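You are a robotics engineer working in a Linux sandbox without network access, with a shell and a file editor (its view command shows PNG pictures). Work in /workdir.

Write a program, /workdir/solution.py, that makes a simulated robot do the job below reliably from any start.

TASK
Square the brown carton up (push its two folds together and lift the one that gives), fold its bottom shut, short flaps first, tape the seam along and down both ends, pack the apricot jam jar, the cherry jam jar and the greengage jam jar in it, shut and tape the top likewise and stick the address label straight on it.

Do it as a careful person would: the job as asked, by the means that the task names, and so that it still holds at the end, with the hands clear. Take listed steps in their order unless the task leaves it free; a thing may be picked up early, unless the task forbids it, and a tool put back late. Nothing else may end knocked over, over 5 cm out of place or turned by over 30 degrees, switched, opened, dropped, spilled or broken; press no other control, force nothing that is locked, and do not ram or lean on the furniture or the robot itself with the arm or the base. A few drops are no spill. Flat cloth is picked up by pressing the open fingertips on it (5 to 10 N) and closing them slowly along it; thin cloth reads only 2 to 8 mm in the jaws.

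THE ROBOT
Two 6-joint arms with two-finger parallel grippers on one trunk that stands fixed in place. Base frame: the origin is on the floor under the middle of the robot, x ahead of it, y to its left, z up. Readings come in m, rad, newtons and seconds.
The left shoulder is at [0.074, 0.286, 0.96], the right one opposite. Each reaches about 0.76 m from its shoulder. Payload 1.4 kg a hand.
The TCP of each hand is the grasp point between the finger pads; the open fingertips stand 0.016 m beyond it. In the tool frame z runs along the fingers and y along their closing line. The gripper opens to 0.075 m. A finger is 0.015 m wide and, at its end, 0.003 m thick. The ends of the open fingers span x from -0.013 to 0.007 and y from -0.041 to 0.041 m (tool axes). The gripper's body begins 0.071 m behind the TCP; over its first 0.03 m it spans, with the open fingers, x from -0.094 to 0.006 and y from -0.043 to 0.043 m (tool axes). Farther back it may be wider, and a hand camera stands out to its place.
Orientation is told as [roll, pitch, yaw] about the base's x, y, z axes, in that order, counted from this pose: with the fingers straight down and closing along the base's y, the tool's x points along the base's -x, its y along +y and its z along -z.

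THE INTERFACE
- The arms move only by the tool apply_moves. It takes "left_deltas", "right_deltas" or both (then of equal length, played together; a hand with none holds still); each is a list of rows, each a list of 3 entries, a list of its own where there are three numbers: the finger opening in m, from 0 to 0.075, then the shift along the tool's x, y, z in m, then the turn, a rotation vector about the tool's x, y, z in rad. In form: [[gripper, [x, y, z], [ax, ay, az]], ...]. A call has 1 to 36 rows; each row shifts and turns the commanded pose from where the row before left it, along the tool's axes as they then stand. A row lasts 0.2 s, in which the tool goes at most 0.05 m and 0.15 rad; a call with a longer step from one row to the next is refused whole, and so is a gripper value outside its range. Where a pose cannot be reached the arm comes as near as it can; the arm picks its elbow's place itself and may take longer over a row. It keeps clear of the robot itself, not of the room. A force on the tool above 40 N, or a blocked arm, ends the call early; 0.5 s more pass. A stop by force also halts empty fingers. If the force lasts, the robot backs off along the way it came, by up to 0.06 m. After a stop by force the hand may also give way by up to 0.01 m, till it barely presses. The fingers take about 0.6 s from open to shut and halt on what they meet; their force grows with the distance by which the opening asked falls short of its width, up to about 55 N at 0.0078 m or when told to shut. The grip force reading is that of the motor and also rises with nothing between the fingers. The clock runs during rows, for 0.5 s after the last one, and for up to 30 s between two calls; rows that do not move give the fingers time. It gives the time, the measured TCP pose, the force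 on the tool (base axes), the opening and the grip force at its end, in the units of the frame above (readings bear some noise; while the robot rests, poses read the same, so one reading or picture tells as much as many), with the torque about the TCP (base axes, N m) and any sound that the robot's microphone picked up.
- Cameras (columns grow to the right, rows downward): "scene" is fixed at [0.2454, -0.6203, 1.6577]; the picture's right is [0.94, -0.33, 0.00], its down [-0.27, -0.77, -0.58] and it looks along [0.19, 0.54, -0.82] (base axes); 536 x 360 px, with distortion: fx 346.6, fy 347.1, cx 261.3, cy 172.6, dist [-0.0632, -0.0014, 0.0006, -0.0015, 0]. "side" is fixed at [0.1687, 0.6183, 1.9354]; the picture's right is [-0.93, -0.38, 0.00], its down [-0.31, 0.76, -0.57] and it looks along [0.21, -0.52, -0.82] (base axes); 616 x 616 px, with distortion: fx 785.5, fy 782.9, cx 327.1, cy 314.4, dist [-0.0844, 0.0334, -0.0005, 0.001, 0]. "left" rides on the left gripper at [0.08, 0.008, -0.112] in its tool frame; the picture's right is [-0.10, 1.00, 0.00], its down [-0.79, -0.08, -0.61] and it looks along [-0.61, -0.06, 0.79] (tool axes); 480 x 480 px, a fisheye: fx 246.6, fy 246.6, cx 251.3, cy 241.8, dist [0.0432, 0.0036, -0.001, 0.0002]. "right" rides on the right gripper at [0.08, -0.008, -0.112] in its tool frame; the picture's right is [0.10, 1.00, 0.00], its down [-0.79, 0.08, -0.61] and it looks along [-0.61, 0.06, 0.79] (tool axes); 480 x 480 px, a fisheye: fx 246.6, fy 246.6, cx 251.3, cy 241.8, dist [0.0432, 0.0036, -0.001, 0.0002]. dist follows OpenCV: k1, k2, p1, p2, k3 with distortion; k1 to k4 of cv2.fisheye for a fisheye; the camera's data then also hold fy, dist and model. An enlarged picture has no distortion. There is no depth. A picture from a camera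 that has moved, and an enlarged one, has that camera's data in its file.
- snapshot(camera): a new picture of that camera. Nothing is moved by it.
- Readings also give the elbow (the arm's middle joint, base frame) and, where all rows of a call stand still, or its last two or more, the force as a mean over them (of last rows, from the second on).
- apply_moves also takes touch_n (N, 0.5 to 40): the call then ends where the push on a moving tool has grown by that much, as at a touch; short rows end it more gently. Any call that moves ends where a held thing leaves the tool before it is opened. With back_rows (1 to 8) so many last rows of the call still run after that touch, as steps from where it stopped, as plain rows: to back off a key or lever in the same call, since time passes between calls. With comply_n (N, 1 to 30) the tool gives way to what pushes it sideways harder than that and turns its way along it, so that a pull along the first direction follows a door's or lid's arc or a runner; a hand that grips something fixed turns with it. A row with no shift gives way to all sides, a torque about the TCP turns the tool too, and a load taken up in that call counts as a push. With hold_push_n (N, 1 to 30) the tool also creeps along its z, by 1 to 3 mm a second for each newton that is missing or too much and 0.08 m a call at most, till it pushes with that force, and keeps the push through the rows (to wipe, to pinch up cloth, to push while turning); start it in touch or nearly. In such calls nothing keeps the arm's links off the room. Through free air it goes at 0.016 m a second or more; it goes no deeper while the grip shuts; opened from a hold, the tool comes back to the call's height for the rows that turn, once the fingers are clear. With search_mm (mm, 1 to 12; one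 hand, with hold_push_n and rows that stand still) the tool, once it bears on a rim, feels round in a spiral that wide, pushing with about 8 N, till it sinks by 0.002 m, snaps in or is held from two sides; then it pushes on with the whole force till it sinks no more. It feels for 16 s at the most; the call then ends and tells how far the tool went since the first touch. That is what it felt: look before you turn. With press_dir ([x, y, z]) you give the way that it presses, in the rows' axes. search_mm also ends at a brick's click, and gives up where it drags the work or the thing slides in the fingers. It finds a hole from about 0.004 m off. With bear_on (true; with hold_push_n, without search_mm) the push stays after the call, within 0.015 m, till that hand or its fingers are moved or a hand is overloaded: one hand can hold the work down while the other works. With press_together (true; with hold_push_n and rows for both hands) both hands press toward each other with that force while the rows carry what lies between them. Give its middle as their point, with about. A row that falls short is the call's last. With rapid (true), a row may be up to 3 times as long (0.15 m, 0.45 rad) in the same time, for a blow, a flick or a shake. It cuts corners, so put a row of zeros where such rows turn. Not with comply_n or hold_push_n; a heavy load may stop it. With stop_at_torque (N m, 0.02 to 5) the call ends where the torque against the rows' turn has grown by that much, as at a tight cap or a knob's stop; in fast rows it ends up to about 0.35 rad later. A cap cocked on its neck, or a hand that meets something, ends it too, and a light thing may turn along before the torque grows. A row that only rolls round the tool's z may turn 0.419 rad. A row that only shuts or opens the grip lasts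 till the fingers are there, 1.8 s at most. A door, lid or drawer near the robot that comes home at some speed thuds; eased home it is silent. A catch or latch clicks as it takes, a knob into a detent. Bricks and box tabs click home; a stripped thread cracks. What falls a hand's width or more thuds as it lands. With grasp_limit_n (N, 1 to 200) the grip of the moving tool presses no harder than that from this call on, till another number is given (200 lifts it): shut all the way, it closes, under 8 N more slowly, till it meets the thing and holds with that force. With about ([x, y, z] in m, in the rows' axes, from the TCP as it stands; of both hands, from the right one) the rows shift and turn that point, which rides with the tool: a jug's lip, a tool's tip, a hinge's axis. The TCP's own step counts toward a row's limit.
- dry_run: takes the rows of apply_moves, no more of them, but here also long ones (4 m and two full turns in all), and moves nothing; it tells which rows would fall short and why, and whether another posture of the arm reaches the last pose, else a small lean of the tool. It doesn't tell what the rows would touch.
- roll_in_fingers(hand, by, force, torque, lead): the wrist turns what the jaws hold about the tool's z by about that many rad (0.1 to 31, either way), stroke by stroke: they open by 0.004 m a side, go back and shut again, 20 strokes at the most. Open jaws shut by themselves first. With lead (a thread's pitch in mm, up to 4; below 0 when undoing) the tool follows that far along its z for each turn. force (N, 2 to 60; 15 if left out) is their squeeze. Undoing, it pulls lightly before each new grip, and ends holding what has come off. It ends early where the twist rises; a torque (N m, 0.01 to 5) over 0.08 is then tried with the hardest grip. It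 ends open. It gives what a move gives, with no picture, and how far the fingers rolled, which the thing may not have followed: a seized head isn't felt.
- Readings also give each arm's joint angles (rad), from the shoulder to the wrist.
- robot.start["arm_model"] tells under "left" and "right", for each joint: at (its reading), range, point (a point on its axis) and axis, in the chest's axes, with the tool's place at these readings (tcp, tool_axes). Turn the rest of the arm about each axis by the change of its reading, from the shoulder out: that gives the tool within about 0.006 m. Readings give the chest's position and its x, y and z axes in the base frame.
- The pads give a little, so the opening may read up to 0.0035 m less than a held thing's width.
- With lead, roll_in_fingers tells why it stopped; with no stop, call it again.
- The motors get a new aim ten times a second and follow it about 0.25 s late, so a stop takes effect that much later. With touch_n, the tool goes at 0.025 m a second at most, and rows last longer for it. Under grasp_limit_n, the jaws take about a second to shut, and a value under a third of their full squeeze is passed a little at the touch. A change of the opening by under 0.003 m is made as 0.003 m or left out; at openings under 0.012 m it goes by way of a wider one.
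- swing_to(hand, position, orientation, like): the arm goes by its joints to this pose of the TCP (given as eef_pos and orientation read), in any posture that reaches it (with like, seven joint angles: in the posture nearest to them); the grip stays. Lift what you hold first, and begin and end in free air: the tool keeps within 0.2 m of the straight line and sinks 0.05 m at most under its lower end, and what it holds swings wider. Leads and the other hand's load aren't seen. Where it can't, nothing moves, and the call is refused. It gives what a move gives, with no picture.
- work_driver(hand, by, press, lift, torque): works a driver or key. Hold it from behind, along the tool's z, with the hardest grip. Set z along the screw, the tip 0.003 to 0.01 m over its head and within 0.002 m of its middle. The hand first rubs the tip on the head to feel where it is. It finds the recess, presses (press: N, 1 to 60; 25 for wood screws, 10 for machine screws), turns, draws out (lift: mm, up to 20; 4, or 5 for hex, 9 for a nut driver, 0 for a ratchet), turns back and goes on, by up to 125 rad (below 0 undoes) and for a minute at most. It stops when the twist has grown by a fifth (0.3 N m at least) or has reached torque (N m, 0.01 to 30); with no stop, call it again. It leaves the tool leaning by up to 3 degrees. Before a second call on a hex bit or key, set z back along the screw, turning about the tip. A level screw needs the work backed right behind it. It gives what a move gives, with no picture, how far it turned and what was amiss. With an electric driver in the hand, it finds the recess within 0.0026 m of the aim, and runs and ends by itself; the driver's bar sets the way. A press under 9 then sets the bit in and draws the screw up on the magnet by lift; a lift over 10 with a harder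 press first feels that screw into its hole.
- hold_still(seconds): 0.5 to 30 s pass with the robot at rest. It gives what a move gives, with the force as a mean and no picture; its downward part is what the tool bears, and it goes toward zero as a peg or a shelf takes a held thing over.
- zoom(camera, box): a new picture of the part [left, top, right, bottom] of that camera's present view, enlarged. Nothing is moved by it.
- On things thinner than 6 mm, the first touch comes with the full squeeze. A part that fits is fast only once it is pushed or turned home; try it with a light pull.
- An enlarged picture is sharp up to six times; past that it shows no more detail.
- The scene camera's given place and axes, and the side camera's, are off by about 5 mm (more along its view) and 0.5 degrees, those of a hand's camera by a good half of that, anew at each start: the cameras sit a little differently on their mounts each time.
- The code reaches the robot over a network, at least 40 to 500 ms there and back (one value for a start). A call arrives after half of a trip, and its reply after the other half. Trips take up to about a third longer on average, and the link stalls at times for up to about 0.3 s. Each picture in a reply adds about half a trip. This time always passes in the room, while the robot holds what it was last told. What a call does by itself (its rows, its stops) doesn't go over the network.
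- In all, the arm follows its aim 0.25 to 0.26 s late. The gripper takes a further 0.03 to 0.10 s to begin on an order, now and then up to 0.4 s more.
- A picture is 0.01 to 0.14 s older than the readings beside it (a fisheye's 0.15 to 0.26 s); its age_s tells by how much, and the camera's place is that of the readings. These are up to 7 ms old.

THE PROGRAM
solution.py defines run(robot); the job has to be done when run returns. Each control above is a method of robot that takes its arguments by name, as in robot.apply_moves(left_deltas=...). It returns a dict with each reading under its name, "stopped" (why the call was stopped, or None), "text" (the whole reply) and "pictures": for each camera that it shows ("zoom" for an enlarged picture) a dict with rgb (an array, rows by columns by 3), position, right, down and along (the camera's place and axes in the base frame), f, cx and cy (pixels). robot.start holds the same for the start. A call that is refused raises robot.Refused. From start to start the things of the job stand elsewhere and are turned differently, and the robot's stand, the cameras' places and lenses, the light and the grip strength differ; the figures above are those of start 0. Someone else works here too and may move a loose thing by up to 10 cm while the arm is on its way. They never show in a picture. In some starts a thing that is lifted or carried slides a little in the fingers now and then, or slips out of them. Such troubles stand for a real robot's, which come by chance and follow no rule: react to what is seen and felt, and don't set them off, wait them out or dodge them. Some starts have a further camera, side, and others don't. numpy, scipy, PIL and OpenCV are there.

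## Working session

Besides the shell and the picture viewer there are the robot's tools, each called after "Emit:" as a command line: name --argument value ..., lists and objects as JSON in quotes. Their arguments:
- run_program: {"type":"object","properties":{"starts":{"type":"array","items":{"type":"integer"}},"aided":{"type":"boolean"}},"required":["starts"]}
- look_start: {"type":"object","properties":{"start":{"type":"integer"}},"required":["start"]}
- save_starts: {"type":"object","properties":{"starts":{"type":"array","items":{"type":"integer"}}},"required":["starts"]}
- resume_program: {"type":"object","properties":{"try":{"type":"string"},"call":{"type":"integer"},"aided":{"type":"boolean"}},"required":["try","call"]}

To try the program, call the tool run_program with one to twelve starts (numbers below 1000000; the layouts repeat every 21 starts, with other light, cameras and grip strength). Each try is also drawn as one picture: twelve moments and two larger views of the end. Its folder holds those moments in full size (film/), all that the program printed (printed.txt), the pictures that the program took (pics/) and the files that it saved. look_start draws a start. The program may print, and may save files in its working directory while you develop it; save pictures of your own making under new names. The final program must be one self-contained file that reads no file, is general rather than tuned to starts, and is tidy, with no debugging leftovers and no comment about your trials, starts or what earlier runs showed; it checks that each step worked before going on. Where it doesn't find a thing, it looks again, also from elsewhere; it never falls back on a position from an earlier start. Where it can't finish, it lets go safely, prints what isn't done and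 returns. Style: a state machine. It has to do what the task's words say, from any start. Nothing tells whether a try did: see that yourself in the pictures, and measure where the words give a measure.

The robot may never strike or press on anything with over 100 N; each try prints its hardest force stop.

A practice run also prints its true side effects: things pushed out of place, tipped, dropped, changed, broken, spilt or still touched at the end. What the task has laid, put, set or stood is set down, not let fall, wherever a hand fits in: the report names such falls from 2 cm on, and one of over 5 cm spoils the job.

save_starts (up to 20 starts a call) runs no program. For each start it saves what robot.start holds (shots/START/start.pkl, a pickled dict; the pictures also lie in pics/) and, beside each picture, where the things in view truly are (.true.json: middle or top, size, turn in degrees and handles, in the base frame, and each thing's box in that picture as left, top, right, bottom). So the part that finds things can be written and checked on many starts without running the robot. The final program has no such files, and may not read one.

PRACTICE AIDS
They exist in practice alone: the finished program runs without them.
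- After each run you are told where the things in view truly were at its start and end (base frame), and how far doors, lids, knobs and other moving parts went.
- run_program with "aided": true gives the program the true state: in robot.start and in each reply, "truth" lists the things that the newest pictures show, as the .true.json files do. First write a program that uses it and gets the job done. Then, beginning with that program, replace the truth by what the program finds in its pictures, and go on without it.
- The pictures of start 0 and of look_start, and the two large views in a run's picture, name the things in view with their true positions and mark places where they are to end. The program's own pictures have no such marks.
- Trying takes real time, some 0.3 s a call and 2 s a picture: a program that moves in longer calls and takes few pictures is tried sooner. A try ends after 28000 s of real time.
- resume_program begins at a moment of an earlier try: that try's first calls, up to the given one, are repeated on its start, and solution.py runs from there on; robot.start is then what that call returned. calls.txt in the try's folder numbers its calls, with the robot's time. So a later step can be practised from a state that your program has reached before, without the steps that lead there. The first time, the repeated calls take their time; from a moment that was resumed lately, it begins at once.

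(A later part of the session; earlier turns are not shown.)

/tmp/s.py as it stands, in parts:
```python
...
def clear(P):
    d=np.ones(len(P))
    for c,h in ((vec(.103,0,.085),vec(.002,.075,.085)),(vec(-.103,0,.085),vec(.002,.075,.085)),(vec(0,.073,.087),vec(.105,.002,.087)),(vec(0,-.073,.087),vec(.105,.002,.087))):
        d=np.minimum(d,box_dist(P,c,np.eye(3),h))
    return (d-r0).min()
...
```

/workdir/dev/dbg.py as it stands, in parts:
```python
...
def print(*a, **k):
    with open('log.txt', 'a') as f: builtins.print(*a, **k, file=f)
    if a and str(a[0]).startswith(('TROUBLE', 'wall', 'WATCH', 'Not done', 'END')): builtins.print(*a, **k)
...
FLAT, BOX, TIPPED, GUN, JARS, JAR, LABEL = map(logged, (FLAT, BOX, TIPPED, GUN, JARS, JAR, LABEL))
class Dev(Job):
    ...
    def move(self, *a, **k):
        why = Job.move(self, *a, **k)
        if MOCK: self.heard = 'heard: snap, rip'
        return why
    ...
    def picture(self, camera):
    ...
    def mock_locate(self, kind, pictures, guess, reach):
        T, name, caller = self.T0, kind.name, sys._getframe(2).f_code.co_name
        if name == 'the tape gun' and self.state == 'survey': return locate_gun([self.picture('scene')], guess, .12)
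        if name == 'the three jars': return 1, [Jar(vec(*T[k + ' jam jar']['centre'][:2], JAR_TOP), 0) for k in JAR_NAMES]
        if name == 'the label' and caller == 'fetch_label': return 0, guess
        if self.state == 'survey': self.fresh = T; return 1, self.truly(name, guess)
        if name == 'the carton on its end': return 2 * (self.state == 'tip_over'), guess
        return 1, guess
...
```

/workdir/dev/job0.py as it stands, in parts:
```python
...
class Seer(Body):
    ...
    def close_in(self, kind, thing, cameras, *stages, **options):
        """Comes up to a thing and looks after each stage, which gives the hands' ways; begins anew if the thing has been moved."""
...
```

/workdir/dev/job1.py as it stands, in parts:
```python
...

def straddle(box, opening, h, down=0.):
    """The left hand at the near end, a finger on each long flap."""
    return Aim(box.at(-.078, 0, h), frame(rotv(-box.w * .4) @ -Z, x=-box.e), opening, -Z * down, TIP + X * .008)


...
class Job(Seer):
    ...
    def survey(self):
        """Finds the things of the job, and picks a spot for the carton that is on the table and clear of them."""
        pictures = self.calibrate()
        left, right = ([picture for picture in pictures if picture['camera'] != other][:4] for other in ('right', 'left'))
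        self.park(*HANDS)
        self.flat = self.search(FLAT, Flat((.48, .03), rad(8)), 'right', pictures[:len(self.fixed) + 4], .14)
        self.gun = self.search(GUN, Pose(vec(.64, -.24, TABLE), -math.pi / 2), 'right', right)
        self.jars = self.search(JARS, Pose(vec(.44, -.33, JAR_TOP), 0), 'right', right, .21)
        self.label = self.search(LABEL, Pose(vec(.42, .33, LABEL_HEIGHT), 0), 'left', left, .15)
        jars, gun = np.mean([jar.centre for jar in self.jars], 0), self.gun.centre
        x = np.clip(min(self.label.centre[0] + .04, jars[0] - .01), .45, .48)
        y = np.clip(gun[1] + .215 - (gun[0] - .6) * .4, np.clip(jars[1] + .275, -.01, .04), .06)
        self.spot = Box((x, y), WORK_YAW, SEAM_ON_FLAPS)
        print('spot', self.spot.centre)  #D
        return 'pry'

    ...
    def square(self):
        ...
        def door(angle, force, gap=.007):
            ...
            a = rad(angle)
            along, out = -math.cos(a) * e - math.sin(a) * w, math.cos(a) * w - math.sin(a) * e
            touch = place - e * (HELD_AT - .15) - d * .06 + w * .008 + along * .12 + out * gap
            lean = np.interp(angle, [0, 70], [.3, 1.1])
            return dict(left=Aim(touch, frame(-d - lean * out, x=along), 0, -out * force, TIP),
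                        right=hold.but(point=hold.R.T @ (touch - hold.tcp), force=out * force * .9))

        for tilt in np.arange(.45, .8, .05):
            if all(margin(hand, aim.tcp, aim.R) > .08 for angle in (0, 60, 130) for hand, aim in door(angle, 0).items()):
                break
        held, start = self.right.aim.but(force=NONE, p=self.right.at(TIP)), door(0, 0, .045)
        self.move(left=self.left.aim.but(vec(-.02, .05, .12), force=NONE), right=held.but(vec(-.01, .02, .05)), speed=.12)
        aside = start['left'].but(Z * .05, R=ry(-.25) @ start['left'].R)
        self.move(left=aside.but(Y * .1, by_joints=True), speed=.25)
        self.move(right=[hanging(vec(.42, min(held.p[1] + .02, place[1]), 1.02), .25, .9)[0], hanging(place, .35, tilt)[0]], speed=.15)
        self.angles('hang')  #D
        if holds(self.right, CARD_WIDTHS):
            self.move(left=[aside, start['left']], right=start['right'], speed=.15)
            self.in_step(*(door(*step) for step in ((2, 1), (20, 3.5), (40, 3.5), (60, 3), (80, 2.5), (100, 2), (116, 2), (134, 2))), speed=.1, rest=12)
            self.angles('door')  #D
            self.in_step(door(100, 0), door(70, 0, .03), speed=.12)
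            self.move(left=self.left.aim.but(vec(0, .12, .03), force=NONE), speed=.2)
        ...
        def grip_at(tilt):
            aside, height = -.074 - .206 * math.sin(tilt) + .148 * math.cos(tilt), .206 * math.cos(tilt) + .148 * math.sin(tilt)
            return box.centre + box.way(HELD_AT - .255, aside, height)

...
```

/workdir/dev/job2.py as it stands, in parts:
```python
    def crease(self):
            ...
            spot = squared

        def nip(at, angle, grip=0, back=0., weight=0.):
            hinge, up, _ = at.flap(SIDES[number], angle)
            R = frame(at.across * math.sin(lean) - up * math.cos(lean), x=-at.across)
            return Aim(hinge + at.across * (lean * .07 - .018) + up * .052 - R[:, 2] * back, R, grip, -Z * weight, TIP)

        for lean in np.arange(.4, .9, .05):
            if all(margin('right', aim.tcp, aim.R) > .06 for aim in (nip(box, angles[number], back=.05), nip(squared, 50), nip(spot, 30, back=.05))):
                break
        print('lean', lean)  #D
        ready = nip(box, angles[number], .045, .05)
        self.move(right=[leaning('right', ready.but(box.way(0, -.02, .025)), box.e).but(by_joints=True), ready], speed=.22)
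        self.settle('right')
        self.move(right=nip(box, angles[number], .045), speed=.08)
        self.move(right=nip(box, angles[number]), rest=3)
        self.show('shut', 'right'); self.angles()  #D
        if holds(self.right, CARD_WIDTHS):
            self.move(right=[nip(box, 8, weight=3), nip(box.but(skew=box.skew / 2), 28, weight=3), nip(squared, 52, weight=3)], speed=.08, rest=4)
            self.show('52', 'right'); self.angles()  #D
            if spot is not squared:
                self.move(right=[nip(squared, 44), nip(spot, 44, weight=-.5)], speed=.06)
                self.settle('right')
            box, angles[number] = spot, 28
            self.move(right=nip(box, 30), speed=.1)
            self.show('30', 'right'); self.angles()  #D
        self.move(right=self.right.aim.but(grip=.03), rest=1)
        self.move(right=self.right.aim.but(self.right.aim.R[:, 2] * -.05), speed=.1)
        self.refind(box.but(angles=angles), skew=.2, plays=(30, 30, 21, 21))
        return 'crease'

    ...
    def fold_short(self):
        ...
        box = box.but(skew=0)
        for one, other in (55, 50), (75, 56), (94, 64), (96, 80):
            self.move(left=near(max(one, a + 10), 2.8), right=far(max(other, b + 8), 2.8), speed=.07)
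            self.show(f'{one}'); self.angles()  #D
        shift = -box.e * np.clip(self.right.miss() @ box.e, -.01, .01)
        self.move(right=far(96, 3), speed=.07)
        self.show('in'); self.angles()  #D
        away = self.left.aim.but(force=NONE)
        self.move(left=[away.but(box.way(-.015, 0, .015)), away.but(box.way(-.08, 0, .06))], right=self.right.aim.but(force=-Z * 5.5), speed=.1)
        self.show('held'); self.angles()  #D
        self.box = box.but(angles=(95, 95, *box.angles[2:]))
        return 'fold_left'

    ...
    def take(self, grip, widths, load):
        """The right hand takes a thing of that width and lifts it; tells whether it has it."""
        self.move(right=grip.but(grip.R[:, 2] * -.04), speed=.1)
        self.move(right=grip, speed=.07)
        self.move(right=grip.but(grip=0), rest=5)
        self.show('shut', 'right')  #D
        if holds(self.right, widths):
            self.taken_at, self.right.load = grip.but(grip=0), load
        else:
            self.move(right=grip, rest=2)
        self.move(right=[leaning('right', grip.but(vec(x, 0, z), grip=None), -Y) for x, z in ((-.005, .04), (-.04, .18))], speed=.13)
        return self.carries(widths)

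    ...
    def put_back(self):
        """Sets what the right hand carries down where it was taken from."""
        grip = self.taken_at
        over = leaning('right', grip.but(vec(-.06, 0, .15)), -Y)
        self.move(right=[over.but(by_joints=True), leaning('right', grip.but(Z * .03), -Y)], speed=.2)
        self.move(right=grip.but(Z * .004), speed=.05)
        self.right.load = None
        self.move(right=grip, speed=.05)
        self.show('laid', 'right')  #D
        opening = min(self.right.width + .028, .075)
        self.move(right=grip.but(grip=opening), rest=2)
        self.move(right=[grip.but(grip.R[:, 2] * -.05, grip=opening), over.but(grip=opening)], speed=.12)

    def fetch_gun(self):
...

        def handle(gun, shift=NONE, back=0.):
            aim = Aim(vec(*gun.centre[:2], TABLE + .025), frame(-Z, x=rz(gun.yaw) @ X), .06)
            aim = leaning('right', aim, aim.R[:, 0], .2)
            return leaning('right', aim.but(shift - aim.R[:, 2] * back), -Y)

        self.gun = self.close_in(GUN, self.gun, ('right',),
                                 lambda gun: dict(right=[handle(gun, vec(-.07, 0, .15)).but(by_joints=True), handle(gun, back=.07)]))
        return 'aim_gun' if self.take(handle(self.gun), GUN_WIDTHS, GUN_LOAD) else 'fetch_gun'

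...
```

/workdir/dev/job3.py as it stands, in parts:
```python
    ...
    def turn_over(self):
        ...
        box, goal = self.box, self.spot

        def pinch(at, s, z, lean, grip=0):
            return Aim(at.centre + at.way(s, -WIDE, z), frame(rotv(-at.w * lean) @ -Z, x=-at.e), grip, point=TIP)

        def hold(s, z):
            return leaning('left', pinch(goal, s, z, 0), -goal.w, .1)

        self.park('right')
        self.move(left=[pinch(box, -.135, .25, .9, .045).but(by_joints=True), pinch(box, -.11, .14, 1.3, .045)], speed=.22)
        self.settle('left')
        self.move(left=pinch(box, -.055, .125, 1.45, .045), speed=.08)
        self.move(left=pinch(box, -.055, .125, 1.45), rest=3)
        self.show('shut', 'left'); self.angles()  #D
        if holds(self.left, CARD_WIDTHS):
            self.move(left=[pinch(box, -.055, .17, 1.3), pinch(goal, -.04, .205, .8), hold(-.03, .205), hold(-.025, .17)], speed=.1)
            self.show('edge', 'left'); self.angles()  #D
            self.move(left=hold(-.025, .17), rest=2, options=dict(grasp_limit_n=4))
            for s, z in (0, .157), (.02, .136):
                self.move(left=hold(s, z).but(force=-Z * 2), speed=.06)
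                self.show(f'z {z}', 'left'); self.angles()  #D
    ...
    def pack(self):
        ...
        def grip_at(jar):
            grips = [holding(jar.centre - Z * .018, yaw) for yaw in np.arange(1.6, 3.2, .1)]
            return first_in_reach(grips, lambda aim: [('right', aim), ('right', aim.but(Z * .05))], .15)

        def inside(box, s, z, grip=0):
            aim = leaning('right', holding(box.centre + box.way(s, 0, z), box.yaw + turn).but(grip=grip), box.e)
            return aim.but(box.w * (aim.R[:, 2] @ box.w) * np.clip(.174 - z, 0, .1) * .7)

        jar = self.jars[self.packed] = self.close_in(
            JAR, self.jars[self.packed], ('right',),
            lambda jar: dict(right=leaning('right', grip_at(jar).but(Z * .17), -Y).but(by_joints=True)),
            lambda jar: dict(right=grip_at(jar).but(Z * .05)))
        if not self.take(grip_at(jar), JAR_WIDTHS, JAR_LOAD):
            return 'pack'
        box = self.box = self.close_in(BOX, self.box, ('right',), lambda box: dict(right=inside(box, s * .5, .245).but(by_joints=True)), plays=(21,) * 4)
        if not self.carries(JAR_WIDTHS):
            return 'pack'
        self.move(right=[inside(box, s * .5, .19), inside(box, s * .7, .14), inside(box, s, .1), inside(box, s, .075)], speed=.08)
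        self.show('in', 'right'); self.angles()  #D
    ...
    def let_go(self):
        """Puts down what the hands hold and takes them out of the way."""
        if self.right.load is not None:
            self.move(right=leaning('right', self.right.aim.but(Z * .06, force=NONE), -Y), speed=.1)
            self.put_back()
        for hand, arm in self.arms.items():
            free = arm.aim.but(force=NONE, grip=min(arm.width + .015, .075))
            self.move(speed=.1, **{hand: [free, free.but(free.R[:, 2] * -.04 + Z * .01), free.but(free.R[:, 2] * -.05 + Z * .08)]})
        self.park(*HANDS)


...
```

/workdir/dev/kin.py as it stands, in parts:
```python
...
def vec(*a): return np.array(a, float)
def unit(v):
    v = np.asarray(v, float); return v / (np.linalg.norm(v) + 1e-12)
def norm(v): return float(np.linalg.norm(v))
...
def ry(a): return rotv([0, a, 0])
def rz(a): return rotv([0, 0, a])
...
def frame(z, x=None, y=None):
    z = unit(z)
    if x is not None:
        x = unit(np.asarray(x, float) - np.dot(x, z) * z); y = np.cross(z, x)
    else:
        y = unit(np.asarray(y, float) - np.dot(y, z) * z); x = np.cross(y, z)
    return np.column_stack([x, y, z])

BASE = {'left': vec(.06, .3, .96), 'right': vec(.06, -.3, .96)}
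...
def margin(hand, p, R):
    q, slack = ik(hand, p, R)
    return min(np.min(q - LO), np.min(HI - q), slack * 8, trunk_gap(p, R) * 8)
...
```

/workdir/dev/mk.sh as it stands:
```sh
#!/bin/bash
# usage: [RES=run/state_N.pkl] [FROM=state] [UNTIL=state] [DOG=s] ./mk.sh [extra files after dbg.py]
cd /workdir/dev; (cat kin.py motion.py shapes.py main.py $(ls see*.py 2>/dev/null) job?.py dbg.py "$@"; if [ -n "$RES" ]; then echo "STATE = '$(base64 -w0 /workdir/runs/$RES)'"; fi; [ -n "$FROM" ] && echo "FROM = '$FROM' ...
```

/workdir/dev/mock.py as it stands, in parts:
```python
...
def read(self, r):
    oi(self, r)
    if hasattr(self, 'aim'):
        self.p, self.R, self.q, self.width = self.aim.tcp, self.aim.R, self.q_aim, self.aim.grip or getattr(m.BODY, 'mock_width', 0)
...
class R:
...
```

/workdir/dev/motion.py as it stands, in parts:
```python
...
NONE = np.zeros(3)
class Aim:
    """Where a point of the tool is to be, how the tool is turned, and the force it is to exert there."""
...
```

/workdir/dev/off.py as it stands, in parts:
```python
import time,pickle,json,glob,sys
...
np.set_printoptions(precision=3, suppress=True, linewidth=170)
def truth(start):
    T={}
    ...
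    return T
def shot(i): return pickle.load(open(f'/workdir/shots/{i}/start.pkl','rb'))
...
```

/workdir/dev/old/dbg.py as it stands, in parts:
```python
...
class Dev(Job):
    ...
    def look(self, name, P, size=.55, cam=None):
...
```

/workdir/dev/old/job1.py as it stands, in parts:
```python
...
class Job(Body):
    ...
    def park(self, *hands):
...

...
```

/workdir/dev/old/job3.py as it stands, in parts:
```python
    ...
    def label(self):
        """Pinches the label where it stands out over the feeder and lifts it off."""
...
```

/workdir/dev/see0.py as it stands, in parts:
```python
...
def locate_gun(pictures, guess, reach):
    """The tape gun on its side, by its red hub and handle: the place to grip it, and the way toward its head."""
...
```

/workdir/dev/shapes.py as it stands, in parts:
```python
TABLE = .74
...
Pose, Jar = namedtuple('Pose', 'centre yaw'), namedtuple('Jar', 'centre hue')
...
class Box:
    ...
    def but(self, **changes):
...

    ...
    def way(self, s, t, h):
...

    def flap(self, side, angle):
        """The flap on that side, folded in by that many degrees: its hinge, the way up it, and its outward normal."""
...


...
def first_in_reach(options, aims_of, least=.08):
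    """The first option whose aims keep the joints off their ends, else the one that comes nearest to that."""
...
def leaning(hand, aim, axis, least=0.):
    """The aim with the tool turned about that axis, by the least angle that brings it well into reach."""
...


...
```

```bash
cd /workdir/dev; (OMP_NUM_THREADS=1 timeout 500 python3 mock.py 1 2 3 4 5 6 7 8 9 > /tmp/ma.txt 2>&1 &  OMP_NUM_THREADS=1 timeout 500 python3 mock.py 10 11 12 13 14 15 16 17 18 19 > /tmp/mb.txt 2>&1; wait); cat /tmp/ma.txt /tmp/mb.txt | grep -v -e LEAD -e blade
```

```text
sim time 697 pictures 75
pry 0 right TRUNK  -5mm line 1068 (start 8) n=5
crease 0 right long-1 stick 1mm line 1187 (start 1) n=9
tape_seam 0 GUARD  -2mm line 1446 (start 2) n=9
put_back 0 right ~table roll 1mm line 1337 (start 2) n=9
turn_over 0 left TRUNK  1mm line 1545 (start 8) n=7
pack 0 right greengage jam jar finger 6mm line 1590 (start 5) n=2
crease 1187 MARGIN right 0.02 [ 0.47  1.06  0.6   1.52  0.59 -0.37] [0.404 0.021 0.948] (start 3) n=7
fold_left 0 left TRUNK  -1mm line 1292 (start 3) n=9
pinch_long 0 left TRUNK  7mm line 1263 (start 8) n=3
fetch_label 0 left label feeder finger 4mm line 1629 (start 6) n=7
square 1110 MARGIN left -0.01 [ 0.32  0.3   1.06  1.54  1.76 -0.92] [0.417 0.25  1.093] (start 3) n=6
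square 1111 MARGIN left 0.02 [ 0.34  0.26  1.13  1.51  1.76 -0.9 ] [0.409 0.247 1.086] (start 3) n=6
fetch_gun 0 right roof finger 7mm line 1354 (start 2) n=1
pack 0 right cherry jam jar finger 6mm line 1590 (start 6) n=6
refind 0 right long-1 finger 7mm line 1202 (start 3) n=6
fetch_label 0 left TRUNK  1mm line 1623 (start 7) n=2
crease 1183 MARGIN right 0.03 [ 0.52  0.99  0.49  1.03  1.24 -0.42] [0.552 0.022 0.97 ] (start 8) n=2
crease 1184 MARGIN right 0.03 [ 0.52  0.99  0.49  1.03  1.24 -0.42] [0.552 0.022 0.97 ] (start 8) n=2
tape_near_end 0 arms Lupper-Rhandle(+7) -9mm line 1463 (start 8) n=2
turn_over 1547 MARGIN left -0.01 [ 0.87  0.53  2.71 -1.55  1.92  0.04] [0.367 0.019 0.864] (start 8) n=2
turn_over 1548 MARGIN left -0.01 [ 0.87  0.53  2.71 -1.55  1.92  0.04] [0.367 0.019 0.864] (start 8) n=2
pack 1595 MARGIN right 0.03 [0.68 1.27 0.49 1.35 1.24 1.19] [0.4   0.098 0.831] (start 8) n=2
pack 1597 MARGIN right 0.03 [0.69 1.33 0.47 1.34 1.25 1.19] [0.399 0.097 0.808] (start 8) n=2
pack 1599 MARGIN right 0.03 [0.69 1.33 0.48 1.33 1.25 1.19] [0.399 0.097 0.806] (start 8) n=2
pack 1601 MARGIN right 0.03 [0.69 1.33 0.47 1.34 1.25 1.19] [0.399 0.097 0.808] (start 8) n=2
pack 1602 MARGIN right 0.02 [0.68 1.27 0.46 1.38 1.24 1.19] [0.399 0.097 0.84 ] (start 8) n=2
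fold_short 1234 MARGIN left 0.00 [ 0.57 -0.28  3.05 -0.73  1.62  1.59] [0.299 0.102 0.898] (start 8) n=2
face_long 1251 MARGIN left 0.02 [ 0.54 -0.3   3.04 -0.69  1.59  1.53] [0.302 0.105 0.899] (start 8) n=2
park 883 MARGIN left 0.02 [0.38 0.17 1.45 1.52 1.56 0.37] [0.307 0.182 1.027] (start 8) n=1
fetch_gun 0 right ~carton body -5mm line 1356 (start 8) n=1
put_back 0 right ~carton handle -14mm line 1336 (start 8) n=1
pack 1590 MARGIN right 0.05 [-0.62  1.09  0.88  1.49  1.18  0.86] [ 0.448 -0.46   0.845] (start 9) n=1
17 TROUBLE survey 15 cannot find the tape gun
17 END survey t=50.4 retries {} undone 9 ['square the carton up', 'fold the bottom shut']
19 TROUBLE survey 15 cannot find the tape gun
19 END survey t=51.4 retries {} undone 9 ['square the carton up', 'fold the bottom shut']
sim time 51 pictures 26
square 1110 MARGIN left -0.01 [ 0.32  0.3   1.06  1.54  1.76 -0.92] [0.417 0.25  1.093] (start 10) n=7
square 1111 MARGIN left 0.02 [ 0.34  0.26  1.13  1.51  1.76 -0.9 ] [0.409 0.247 1.086] (start 10) n=7
crease 0 right long-1 stick 1mm line 1187 (start 15) n=8
refind 0 right long-1 finger 7mm line 1202 (start 11) n=7
fetch_gun 0 right roof body -2mm line 1354 (start 10) n=1
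tape_seam 0 GUARD  -2mm line 1446 (start 11) n=8
put_back 0 right ~table roll 1mm line 1337 (start 10) n=8
pack 0 right cherry jam jar finger 6mm line 1590 (start 18) n=5
fetch_label 0 left label feeder finger 2mm line 1629 (start 14) n=8
pry 0 right TRUNK  -3mm line 1068 (start 15) n=6
crease 1187 MARGIN right 0.02 [ 0.47  1.06  0.6   1.52  0.59 -0.37] [0.404 0.021 0.948] (start 11) n=7
turn_over 0 left TRUNK  1mm line 1545 (start 15) n=7
pack 0 right greengage jam jar finger 4mm line 1590 (start 11) n=3
fold_left 0 left TRUNK  -1mm line 1292 (start 11) n=7
pack 1590 MARGIN right -0.15 [-0.56  1.32  0.43  1.68  1.16  0.92] [ 0.487 -0.448  0.845] (start 16) n=3
pinch_long 0 left TRUNK  8mm line 1263 (start 15) n=1
fetch_label 0 left TRUNK  -0mm line 1623 (start 15) n=1
pack 1586 MARGIN right -0.06 [-0.52  1.18  0.65  1.59  1.15  0.96] [ 0.486 -0.429  0.859] (start 16) n=1
let_go 1678 MARGIN left -0.58 [-0.62  0.3   0.73  2.12  1.57 -0.62] [0.24 0.46 1.15] (start 17) n=2
let_go 1678 MARGIN right -0.58 [-0.62  0.3   0.73  2.12  1.57 -0.62] [ 0.24 -0.46  1.15] (start 17) n=2
park 883 MARGIN left -0.39 [-0.62  0.22  1.    1.93  1.57 -0.62] [0.248 0.466 1.119] (start 17) n=2
park 883 MARGIN right -0.39 [-0.62  0.22  1.    1.93  1.57 -0.62] [ 0.248 -0.466  1.119] (start 17) n=2
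```

```bash
cd /workdir/dev; python3 - <<'E'
def sub(s,a,b):
    assert a in s, a
    return s.replace(a,b,1)
s=open('job1.py').read()
s=sub(s,'''        x = np.clip(min(self.label.centre[0] + .04, jars[0] - .01), .45, .48)
        y = np.clip(gun[1] + .215 - (gun[0] - .6) * .4, np.clip(jars[1] + .275, -.01, .04), .06)
''','''        y = np.clip(gun[1] + .215 - (gun[0] - .6) * .4, np.clip(jars[1] + .275, -.01, .04), .05)
        x = np.clip(min(self.label.centre[0] + .04, jars[0] - .01), max(.45, .443 + y / 3), .48)
''')
s=sub(s,"aside = start['left'].but(Z * .05, R=ry(-.25) @ start['left'].R)\n        self.move(left=aside.but(Y * .1, by_joints=True), speed=.25)",
"aside = leaning('left', start['left'].but(Z * .05), -Y, .3)\n        self.move(left=leaning('left', aside.but(Y * .1), -Y).but(by_joints=True), speed=.25)")
s=sub(s,'''def straddle(''','''def raised(aim, z):
    """The right hand that much higher, and as far back and leaning as its reach asks for."""
    out = (aim.p - BASE['right']) * [1, 1, 0]
    return leaning('right', aim.but(Z * z - unit(out) * max(0, norm(out) - .53) * z * 4.5), -Y)


def straddle(''')
open('job1.py','w').write(s)
s=open('job2.py').read()
s=sub(s,"(lean * .07 - .018) + up * .052","(lean * .07 - .014) + up * .055")
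s=sub(s,"nip(squared, 50), nip(spot, 30","nip(squared, 51), nip(spot, 30")
s=sub(s,"nip(squared, 52, weight=3)","nip(squared, 51, weight=3)")
s=sub(s,"        self.move(right=self.right.aim.but(self.right.aim.R[:, 2] * -.05), speed=.1)\n","        clear = self.right.aim.but(self.right.aim.R[:, 2] * -.04)\n        self.move(right=[clear, leaning('right', clear.but(box.way(0, -.02, .025)), box.e)], speed=.12)\n")
s=sub(s,"away.but(box.way(-.08, 0, .06))","away.but(box.way(-.06, 0, .06))")
s=sub(s,"self.move(right=[leaning('right', grip.but(vec(x, 0, z), grip=None), -Y) for x, z in ((-.005, .04), (-.04, .18))], speed=.13)","self.move(right=[raised(grip.but(grip=None), z) for z in (.04, .11, .19)], speed=.13)")
s=sub(s,'''        over = leaning('right', grip.but(vec(-.06, 0, .15)), -Y)
        self.move(right=[over.but(by_joints=True), leaning('right', grip.but(Z * .03), -Y)], speed=.2)''','''        self.move(right=[raised(grip, .19).but(by_joints=True), raised(grip, .11), raised(grip, .03)], speed=.2)''')
s=sub(s,"self.move(right=[grip.but(grip.R[:, 2] * -.05, grip=opening), over.but(grip=opening)], speed=.12)","self.move(right=[aim.but(grip=opening) for aim in (grip.but(grip.R[:, 2] * -.04), raised(grip, .11))], speed=.12)")
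s=sub(s,'''        def handle(gun, shift=NONE, back=0.):
            aim = Aim(vec(*gun.centre[:2], TABLE + .025), frame(-Z, x=rz(gun.yaw) @ X), .06)
            aim = leaning('right', aim, aim.R[:, 0], .2)
            return leaning('right', aim.but(shift - aim.R[:, 2] * back), -Y)

        self.gun = self.close_in(GUN, self.gun, ('right',),
                                 lambda gun: dict(right=[handle(gun, vec(-.07, 0, .15)).but(by_joints=True), handle(gun, back=.07)]))
''','''        def handle(gun):
            aim = Aim(vec(*gun.centre[:2], TABLE + .025), frame(-Z, x=rz(gun.yaw) @ X), .06)
            return leaning('right', aim, aim.R[:, 0], .2)

        self.gun = self.close_in(GUN, self.gun, ('right',),
                                 lambda gun: dict(right=[raised(handle(gun), .19).but(by_joints=True), raised(handle(gun), .09)]))
''')
open('job2.py','w').write(s)
s=open('job3.py').read()
s=sub(s,"for yaw in np.arange(1.6, 3.2, .1)]","for yaw in (*np.arange(1.6, 3.2, .1), *np.arange(1.5, .6, -.1))]")
s=sub(s,"dict(right=leaning('right', grip_at(jar).but(Z * .17), -Y).but(by_joints=True))","dict(right=raised(grip_at(jar), .17).but(by_joints=True))")
s=sub(s,'''        self.park('right')
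        self.move(left=[pinch(box, -.135''','''        def flap(grip):
            return first_in_reach([pinch(box, -.055, .125, lean, grip) for lean in (1.45, 1.38, 1.3, 1.22)], lambda aim: [('left', aim)], .06)

        self.park('right')
        self.move(left=[pinch(box, -.135''')
s=s.replace("pinch(box, -.055, .125, 1.45, .045)","flap(.045)").replace("pinch(box, -.055, .125, 1.45)","flap(0)")
s=sub(s,"self.move(right=leaning('right', self.right.aim.but(Z * .06, force=NONE), -Y), speed=.1)","self.move(right=raised(self.right.aim.but(force=NONE), .04), speed=.1)")
s=sub(s,"**{hand: [free, free.but(free.R[:, 2] * -.04 + Z * .01), free.but(free.R[:, 2] * -.05 + Z * .08)]})","**{hand: [free, back, leaning(hand, back.but(Z * np.clip(1. - back.p[2], 0, .1)), -Y)]})")
s=sub(s,"            self.move(speed=.1, **{hand: [free","            back = leaning(hand, free.but(free.R[:, 2] * -.04), -Y)\n            self.move(speed=.1, **{hand: [free")
open('job3.py','w').write(s)
s=open('dbg.py').read()
s=sub(s,"return locate_gun([self.picture('scene')], guess, .12)","return 1, Pose(vec(*T['red tape gun']['handles'][0]) - Y * .038, -math.pi / 2)")
open('dbg.py','w').write(s)
E
cat > /workdir/dev/mockall.sh <<'E'
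#!/bin/bash
cd /workdir/dev; (OMP_NUM_THREADS=1 timeout 500 python3 mock.py 0 1 2 3 4 5 6 7 8 9 > /tmp/ma.txt 2>&1 &  OMP_NUM_THREADS=1 timeout 500 python3 mock.py 10 11 12 13 14 15 16 17 18 19 > /tmp/mb.txt 2>&1; wait); cat /tmp/ma.txt /tmp/mb.txt | grep -v -e LEAD -e blade -e 'table roll' -e 'tape_seam 0 GUARD  -[12]mm' -e 'TRUNK  -\?[0-9]mm' -e 'finger [4-8]mm'
E
chmod +x mockall.sh; DOG=3000 ./mk.sh; ./mockall.sh
```

```text
ok
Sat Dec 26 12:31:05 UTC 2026
Traceback (most recent call last):
  File "/workdir/dev/mock.py", line 75, in <module>
    m.run(R())
    ~~~~~^^^^^
  File "solution.py", line 1892, in run
    _run(robot)
    ~~~~^^^^^^^
  File "solution.py", line 1868, in run
    trail.append(b.state); b.state = getattr(b, b.state)()
                                     ~~~~~~~~~~~~~~~~~~~^^
  File "solution.py", line 1052, in survey
    self.gun = self.search(GUN, Pose(vec(.64, -.24, TABLE), -math.pi / 2), 'right', right)
               ~~~~~~~~~~~^^^^^^^^^^^^^^^^^^^^^^^^^^^^^^^^^^^^^^^^^^^^^^^^^^^^^^^^^^^^^^^^
  File "solution.py", line 1839, in search
    thing = Job.search(self, kind, guess, hand, pictures, reach, **options)
  File "solution.py", line 928, in search
    score, thing = max((kind.locate(pictures, guess, within, **options) for within in (CLOSE, reach)), key=lambda fit: fit[0])
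                   ~~~^^^^^^^^^^^^^^^^^^^^^^^^^^^^^^^^^^^^^^^^^^^^^^^^^^^^^^^^^^^^^^^^^^^^^^^^^^^^^^^^^^^^^^^^^^^^^^^^^^^^^^^^
  File "solution.py", line 928, in <genexpr>
    score, thing = max((kind.locate(pictures, guess, within, **options) for within in (CLOSE, reach)), key=lambda fit: fit[0])
                        ~~~~~~~~~~~^^^^^^^^^^^^^^^^^^^^^^^^^^^^^^^^^^^^
  File "solution.py", line 1720, in locate
    if MOCK: return BODY.mock_locate(kind, pictures, guess, reach)
                    ~~~~~~~~~~~~~~~~^^^^^^^^^^^^^^^^^^^^^^^^^^^^^^
  File "solution.py", line 1794, in mock_locate
    if name == 'the tape gun' and self.state == 'survey': return 1, Pose(vec(*T['red tape gun']['handles'][0]) - Y * .038, -math.pi / 2)
                                                                              ~^^^^^^^^^^^^^^^^
KeyError: 'red tape gun'
Traceback (most recent call last):
  File "/workdir/dev/mock.py", line 75, in <module>
    m.run(R())
    ~~~~~^^^^^
  File "solution.py", line 1892, in run
    _run(robot)
    ~~~~^^^^^^^
  File "solution.py", line 1868, in run
    trail.append(b.state); b.state = getattr(b, b.state)()
                                     ~~~~~~~~~~~~~~~~~~~^^
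  File "solution.py", line 1052, in survey
    self.gun = self.search(GUN, Pose(vec(.64, -.24, TABLE), -math.pi / 2), 'right', right)
               ~~~~~~~~~~~^^^^^^^^^^^^^^^^^^^^^^^^^^^^^^^^^^^^^^^^^^^^^^^^^^^^^^^^^^^^^^^^
  File "solution.py", line 1839, in search
    thing = Job.search(self, kind, guess, hand, pictures, reach, **options)
  File "solution.py", line 928, in search
    score, thing = max((kind.locate(pictures, guess, within, **options) for within in (CLOSE, reach)), key=lambda fit: fit[0])
                   ~~~^^^^^^^^^^^^^^^^^^^^^^^^^^^^^^^^^^^^^^^^^^^^^^^^^^^^^^^^^^^^^^^^^^^^^^^^^^^^^^^^^^^^^^^^^^^^^^^^^^^^^^^^
  File "solution.py", line 928, in <genexpr>
    score, thing = max((kind.locate(pictures, guess, within, **options) for within in (CLOSE, reach)), key=lambda fit: fit[0])
                        ~~~~~~~~~~~^^^^^^^^^^^^^^^^^^^^^^^^^^^^^^^^^^^^
  File "solution.py", line 1720, in locate
    if MOCK: return BODY.mock_locate(kind, pictures, guess, reach)
                    ~~~~~~~~~~~~~~~~^^^^^^^^^^^^^^^^^^^^^^^^^^^^^^
  File "solution.py", line 1794, in mock_locate
    if name == 'the tape gun' and self.state == 'survey': return 1, Pose(vec(*T['red tape gun']['handles'][0]) - Y * .038, -math.pi / 2)
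                                                                              ~^^^^^^^^^^^^^^^^
KeyError: 'red tape gun'
```

```bash
cd /workdir/dev; python3 - <<'E'
exec(open('/workdir/dev/off.py').read())
for i in range(20):
    T=truth(i); print(i,[(k,t['centre'][:2],t['yaw'],t.get('handles')) for k,t in T.items() if 'gun' in k], list(shot(i)['pictures']))
E
```

```text
0 [] ['scene', 'right', 'left', 'side']
1 [] ['scene', 'right', 'left', 'side']
2 [] ['scene', 'right', 'left', 'side']
3 [] ['scene', 'right', 'left', 'side']
4 [] ['scene', 'right', 'left', 'side']
5 [] ['scene', 'right', 'left', 'side']
6 [] ['scene', 'right', 'left', 'side']
7 [] ['scene', 'right', 'left', 'side']
8 [] ['scene', 'right', 'left', 'side']
9 [] ['scene', 'right', 'left', 'side']
10 [] ['scene', 'right', 'left', 'side']
11 [] ['scene', 'right', 'left', 'side']
12 [] ['scene', 'right', 'left', 'side']
13 [('red tape gun', [0.67, -0.345], -90.0, [[0.653, -0.251, 0.769]])] ['scene', 'right', 'left', 'side']
14 [('red tape gun', [0.62, -0.345], -90.0, [[0.603, -0.251, 0.769]])] ['scene', 'right', 'left', 'side']
15 [('red tape gun', [0.62, -0.244], -90.0, [[0.603, -0.151, 0.769]])] ['scene', 'right', 'left', 'side']
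16 [] ['scene', 'right', 'left', 'side']
17 [] ['scene', 'right', 'left', 'side']
18 [] ['scene', 'right', 'left', 'side']
19 [] ['scene', 'right', 'left', 'side']
```

```bash
cd /workdir/dev; python3 - <<'E'
s=open('dbg.py').read()
a="return 1, Pose(vec(*T['red tape gun']['handles'][0]) - Y * .038, -math.pi / 2)"
assert a in s
s=s.replace(a,"return 1, Pose(locate_gun(self.look('scene', 'side'), guess, reach)[1].centre if reach > .1 or 1 and (reach := .12) and 0 else locate_gun(self.look('scene', 'side'), guess, .12)[1].centre, -math.pi / 2)").replace("locate_gun(self.look('scene', 'side'), guess, reach)[1].centre if reach > .1 or 1 and (reach := .12) and 0 else ","")
open('dbg.py','w').write(s)
E
DOG=3000 ./mk.sh; ./mockall.sh
```

```text
ok
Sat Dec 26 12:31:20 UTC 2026
sim time 698 pictures 77
square 1116 MARGIN left -0.01 [ 0.32  0.3   1.06  1.54  1.76 -0.92] [0.417 0.25  1.093] (start 0) n=7
square 1117 MARGIN left 0.02 [ 0.34  0.26  1.13  1.51  1.76 -0.9 ] [0.409 0.247 1.086] (start 0) n=7
crease 0 right long-1 stick -3mm line 1193 (start 5) n=10
crease 1189 MARGIN right 0.04 [ 0.49  0.99  0.52  0.97  1.2  -0.43] [0.565 0.018 0.973] (start 5) n=2
crease 1190 MARGIN right 0.04 [ 0.49  0.99  0.52  0.97  1.2  -0.43] [0.565 0.018 0.973] (start 5) n=2
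tape_near_end 0 arms Lupper-Rhandle(+7) -3mm line 1468 (start 5) n=2
pack 1603 MARGIN right 0.02 [0.66 1.31 0.41 1.4  1.24 1.16] [0.41  0.088 0.831] (start 5) n=2
pack 1605 MARGIN right 0.02 [0.66 1.3  0.44 1.37 1.24 1.16] [0.41  0.088 0.827] (start 5) n=2
pack 1607 MARGIN right 0.04 [0.66 1.3  0.54 1.29 1.24 1.16] [0.41  0.088 0.806] (start 5) n=2
pack 1609 MARGIN right 0.04 [0.66 1.3  0.53 1.29 1.24 1.16] [0.41  0.088 0.808] (start 5) n=2
pack 1610 MARGIN right 0.04 [0.66 1.24 0.52 1.34 1.23 1.16] [0.41  0.088 0.84 ] (start 5) n=2
park 883 MARGIN left 0.02 [0.38 0.17 1.45 1.52 1.56 0.37] [0.307 0.182 1.027] (start 8) n=1
fetch_gun 0 right ~carton body -13mm line 1361 (start 8) n=1
put_back 0 right ~carton body -13mm line 1349 (start 8) n=1
sim time 699 pictures 77
square 1116 MARGIN left -0.01 [ 0.32  0.3   1.06  1.54  1.76 -0.92] [0.417 0.25  1.093] (start 10) n=8
square 1117 MARGIN left 0.02 [ 0.34  0.26  1.13  1.51  1.76 -0.9 ] [0.409 0.247 1.086] (start 10) n=8
crease 0 right long-1 stick -3mm line 1193 (start 10) n=10
fetch_label 0 left label feeder finger 2mm line 1637 (start 14) n=10
```

```bash
cd /workdir/dev; python3 - <<'E'
def sub(s,a,b):
    assert a in s, a
    return s.replace(a,b,1)
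s=open('job1.py').read()
s=sub(s,"-.01, .04), .05)","-.01, .04), .055)")
s=sub(s,"max(.45, .443 + y / 3), .48)",".45, .48)")
s=sub(s,"max(0, norm(out) - .53) * z * 4.5","max(0, norm(out) - .57) * z * 7")
s=sub(s,"        held, start = self.right.aim","        print('tilt', tilt, [round(margin(hand, aim.tcp, aim.R), 2) for angle in (0, 60, 130) for hand, aim in door(angle, 0).items()])  #D\n        held, start = self.right.aim")
open('job1.py','w').write(s)
s=open('job2.py').read()
s=sub(s,"(lean * .07 - .014)","(lean * .07 - .008)")
open('job2.py','w').write(s)
E
DOG=3000 ./mk.sh; rm -f /tmp/mock/log.txt; V=1 OMP_NUM_THREADS=1 timeout 100 python3 mock.py 0 8 >/dev/null; grep -e ^tilt -e ^lean -e ^spot -e slant /tmp/mock/log.txt; ./mockall.sh
```

```text
ok
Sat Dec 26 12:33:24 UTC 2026
spot [ 0.45 -0.01  0.74]
tilt 0.6 [np.float64(0.11), 0.19, np.float64(0.67), 0.19, np.float64(0.5), 0.19]
lean 0.5
lean 0.6499999999999999
lean 0.4
lean 0.5
slant -0.3 0.55
spot [0.45  0.055 0.74 ]
tilt 0.75 [np.float64(0.31), 0.15, np.float64(0.68), 0.15, np.float64(0.27), 0.15]
lean 0.6
lean 0.75
lean 0.5
lean 0.6
slant -0.3 0.55
sim time 698 pictures 77
square 1117 MARGIN left -0.01 [ 0.32  0.3   1.06  1.54  1.76 -0.92] [0.417 0.25  1.093] (start 0) n=7
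square 1118 MARGIN left 0.02 [ 0.34  0.26  1.13  1.51  1.76 -0.9 ] [0.409 0.247 1.086] (start 0) n=7
crease 0 right long-1 stick -7mm line 1194 (start 8) n=10
tape_near_end 0 arms Lupper-Rhandle(+7) -6mm line 1469 (start 8) n=2
pack 1604 MARGIN right 0.02 [0.68 1.29 0.45 1.39 1.25 1.18] [0.399 0.091 0.831] (start 8) n=2
pack 1606 MARGIN right 0.03 [0.68 1.29 0.48 1.37 1.25 1.18] [0.399 0.091 0.827] (start 8) n=2
park 883 MARGIN left 0.02 [0.38 0.17 1.45 1.52 1.56 0.37] [0.307 0.182 1.027] (start 8) n=1
crease 1190 MARGIN right 0.05 [ 0.51  0.97  0.55  0.95  1.22 -0.41] [0.558 0.029 0.973] (start 8) n=1
crease 1191 MARGIN right 0.05 [ 0.51  0.97  0.55  0.95  1.22 -0.41] [0.558 0.029 0.973] (start 8) n=1
fetch_gun 0 right ~carton body -2mm line 1362 (start 8) n=1
put_back 0 right ~carton body -2mm line 1350 (start 8) n=1
pack 1611 MARGIN right 0.05 [0.68 1.23 0.54 1.34 1.24 1.18] [0.399 0.092 0.84 ] (start 8) n=1
sim time 700 pictures 77
square 1117 MARGIN left -0.01 [ 0.32  0.3   1.06  1.54  1.76 -0.92] [0.417 0.25  1.093] (start 10) n=8
square 1118 MARGIN left 0.02 [ 0.34  0.26  1.13  1.51  1.76 -0.9 ] [0.409 0.247 1.086] (start 10) n=8
crease 0 right long-1 stick -7mm line 1194 (start 10) n=10
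crease 1190 MARGIN right 0.03 [ 0.38  0.99  0.5   1.02  1.13 -0.53] [ 0.588 -0.036  0.973] (start 10) n=1
crease 1191 MARGIN right 0.03 [ 0.38  0.99  0.5   1.02  1.13 -0.53] [ 0.588 -0.036  0.973] (start 10) n=1
fetch_gun 0 right ~carton body 6mm line 1360 (start 10) n=1
put_back 0 right ~carton body 6mm line 1343 (start 10) n=1
fetch_label 0 left label feeder finger 2mm line 1638 (start 14) n=10
```

```bash
cd /workdir/dev; python3 - <<'E'
def sub(s,a,b):
    assert a in s, a
    return s.replace(a,b,1)
s=open('job1.py').read()
s=sub(s,"for angle in (0, 60, 130) for hand, aim in door(angle, 0).items()):\n                break","for step in ((0, 0, .04), (60, 0), (130, 0)) for hand, aim in door(*step).items()):\n                break")
s=sub(s,"door(0, 0, .045)","door(0, 0, .04)")
s=sub(s,"aim.R) > .08 for step","aim.R) > .05 for step")
open('job1.py','w').write(s)
s=open('job2.py').read()
s=sub(s,"(lean * .07 - .008)","(lean * .06 - .022)")
open('job2.py','w').write(s)
E
DOG=3000 ./mk.sh; ./mockall.sh | grep -v -e 'pack 1' -e park
```

```text
ok
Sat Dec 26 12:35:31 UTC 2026
sim time 698 pictures 77
crease 0 right long-1 stick 3mm line 1194 (start 5) n=5
tape_near_end 0 arms Lupper-Rhandle(+7) -6mm line 1469 (start 8) n=2
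fetch_gun 0 right ~carton body -2mm line 1362 (start 8) n=1
put_back 0 right ~carton body -2mm line 1350 (start 8) n=1
sim time 699 pictures 77
crease 0 right long-1 stick 3mm line 1194 (start 10) n=3
fetch_gun 0 right ~carton body 6mm line 1360 (start 10) n=1
put_back 0 right ~carton body 6mm line 1343 (start 10) n=1
fetch_label 0 left label feeder finger 2mm line 1638 (start 14) n=10
```

```bash
cd /workdir/dev; DOG=2400 ./mk.sh
```

```text
ok
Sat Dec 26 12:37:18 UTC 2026
```

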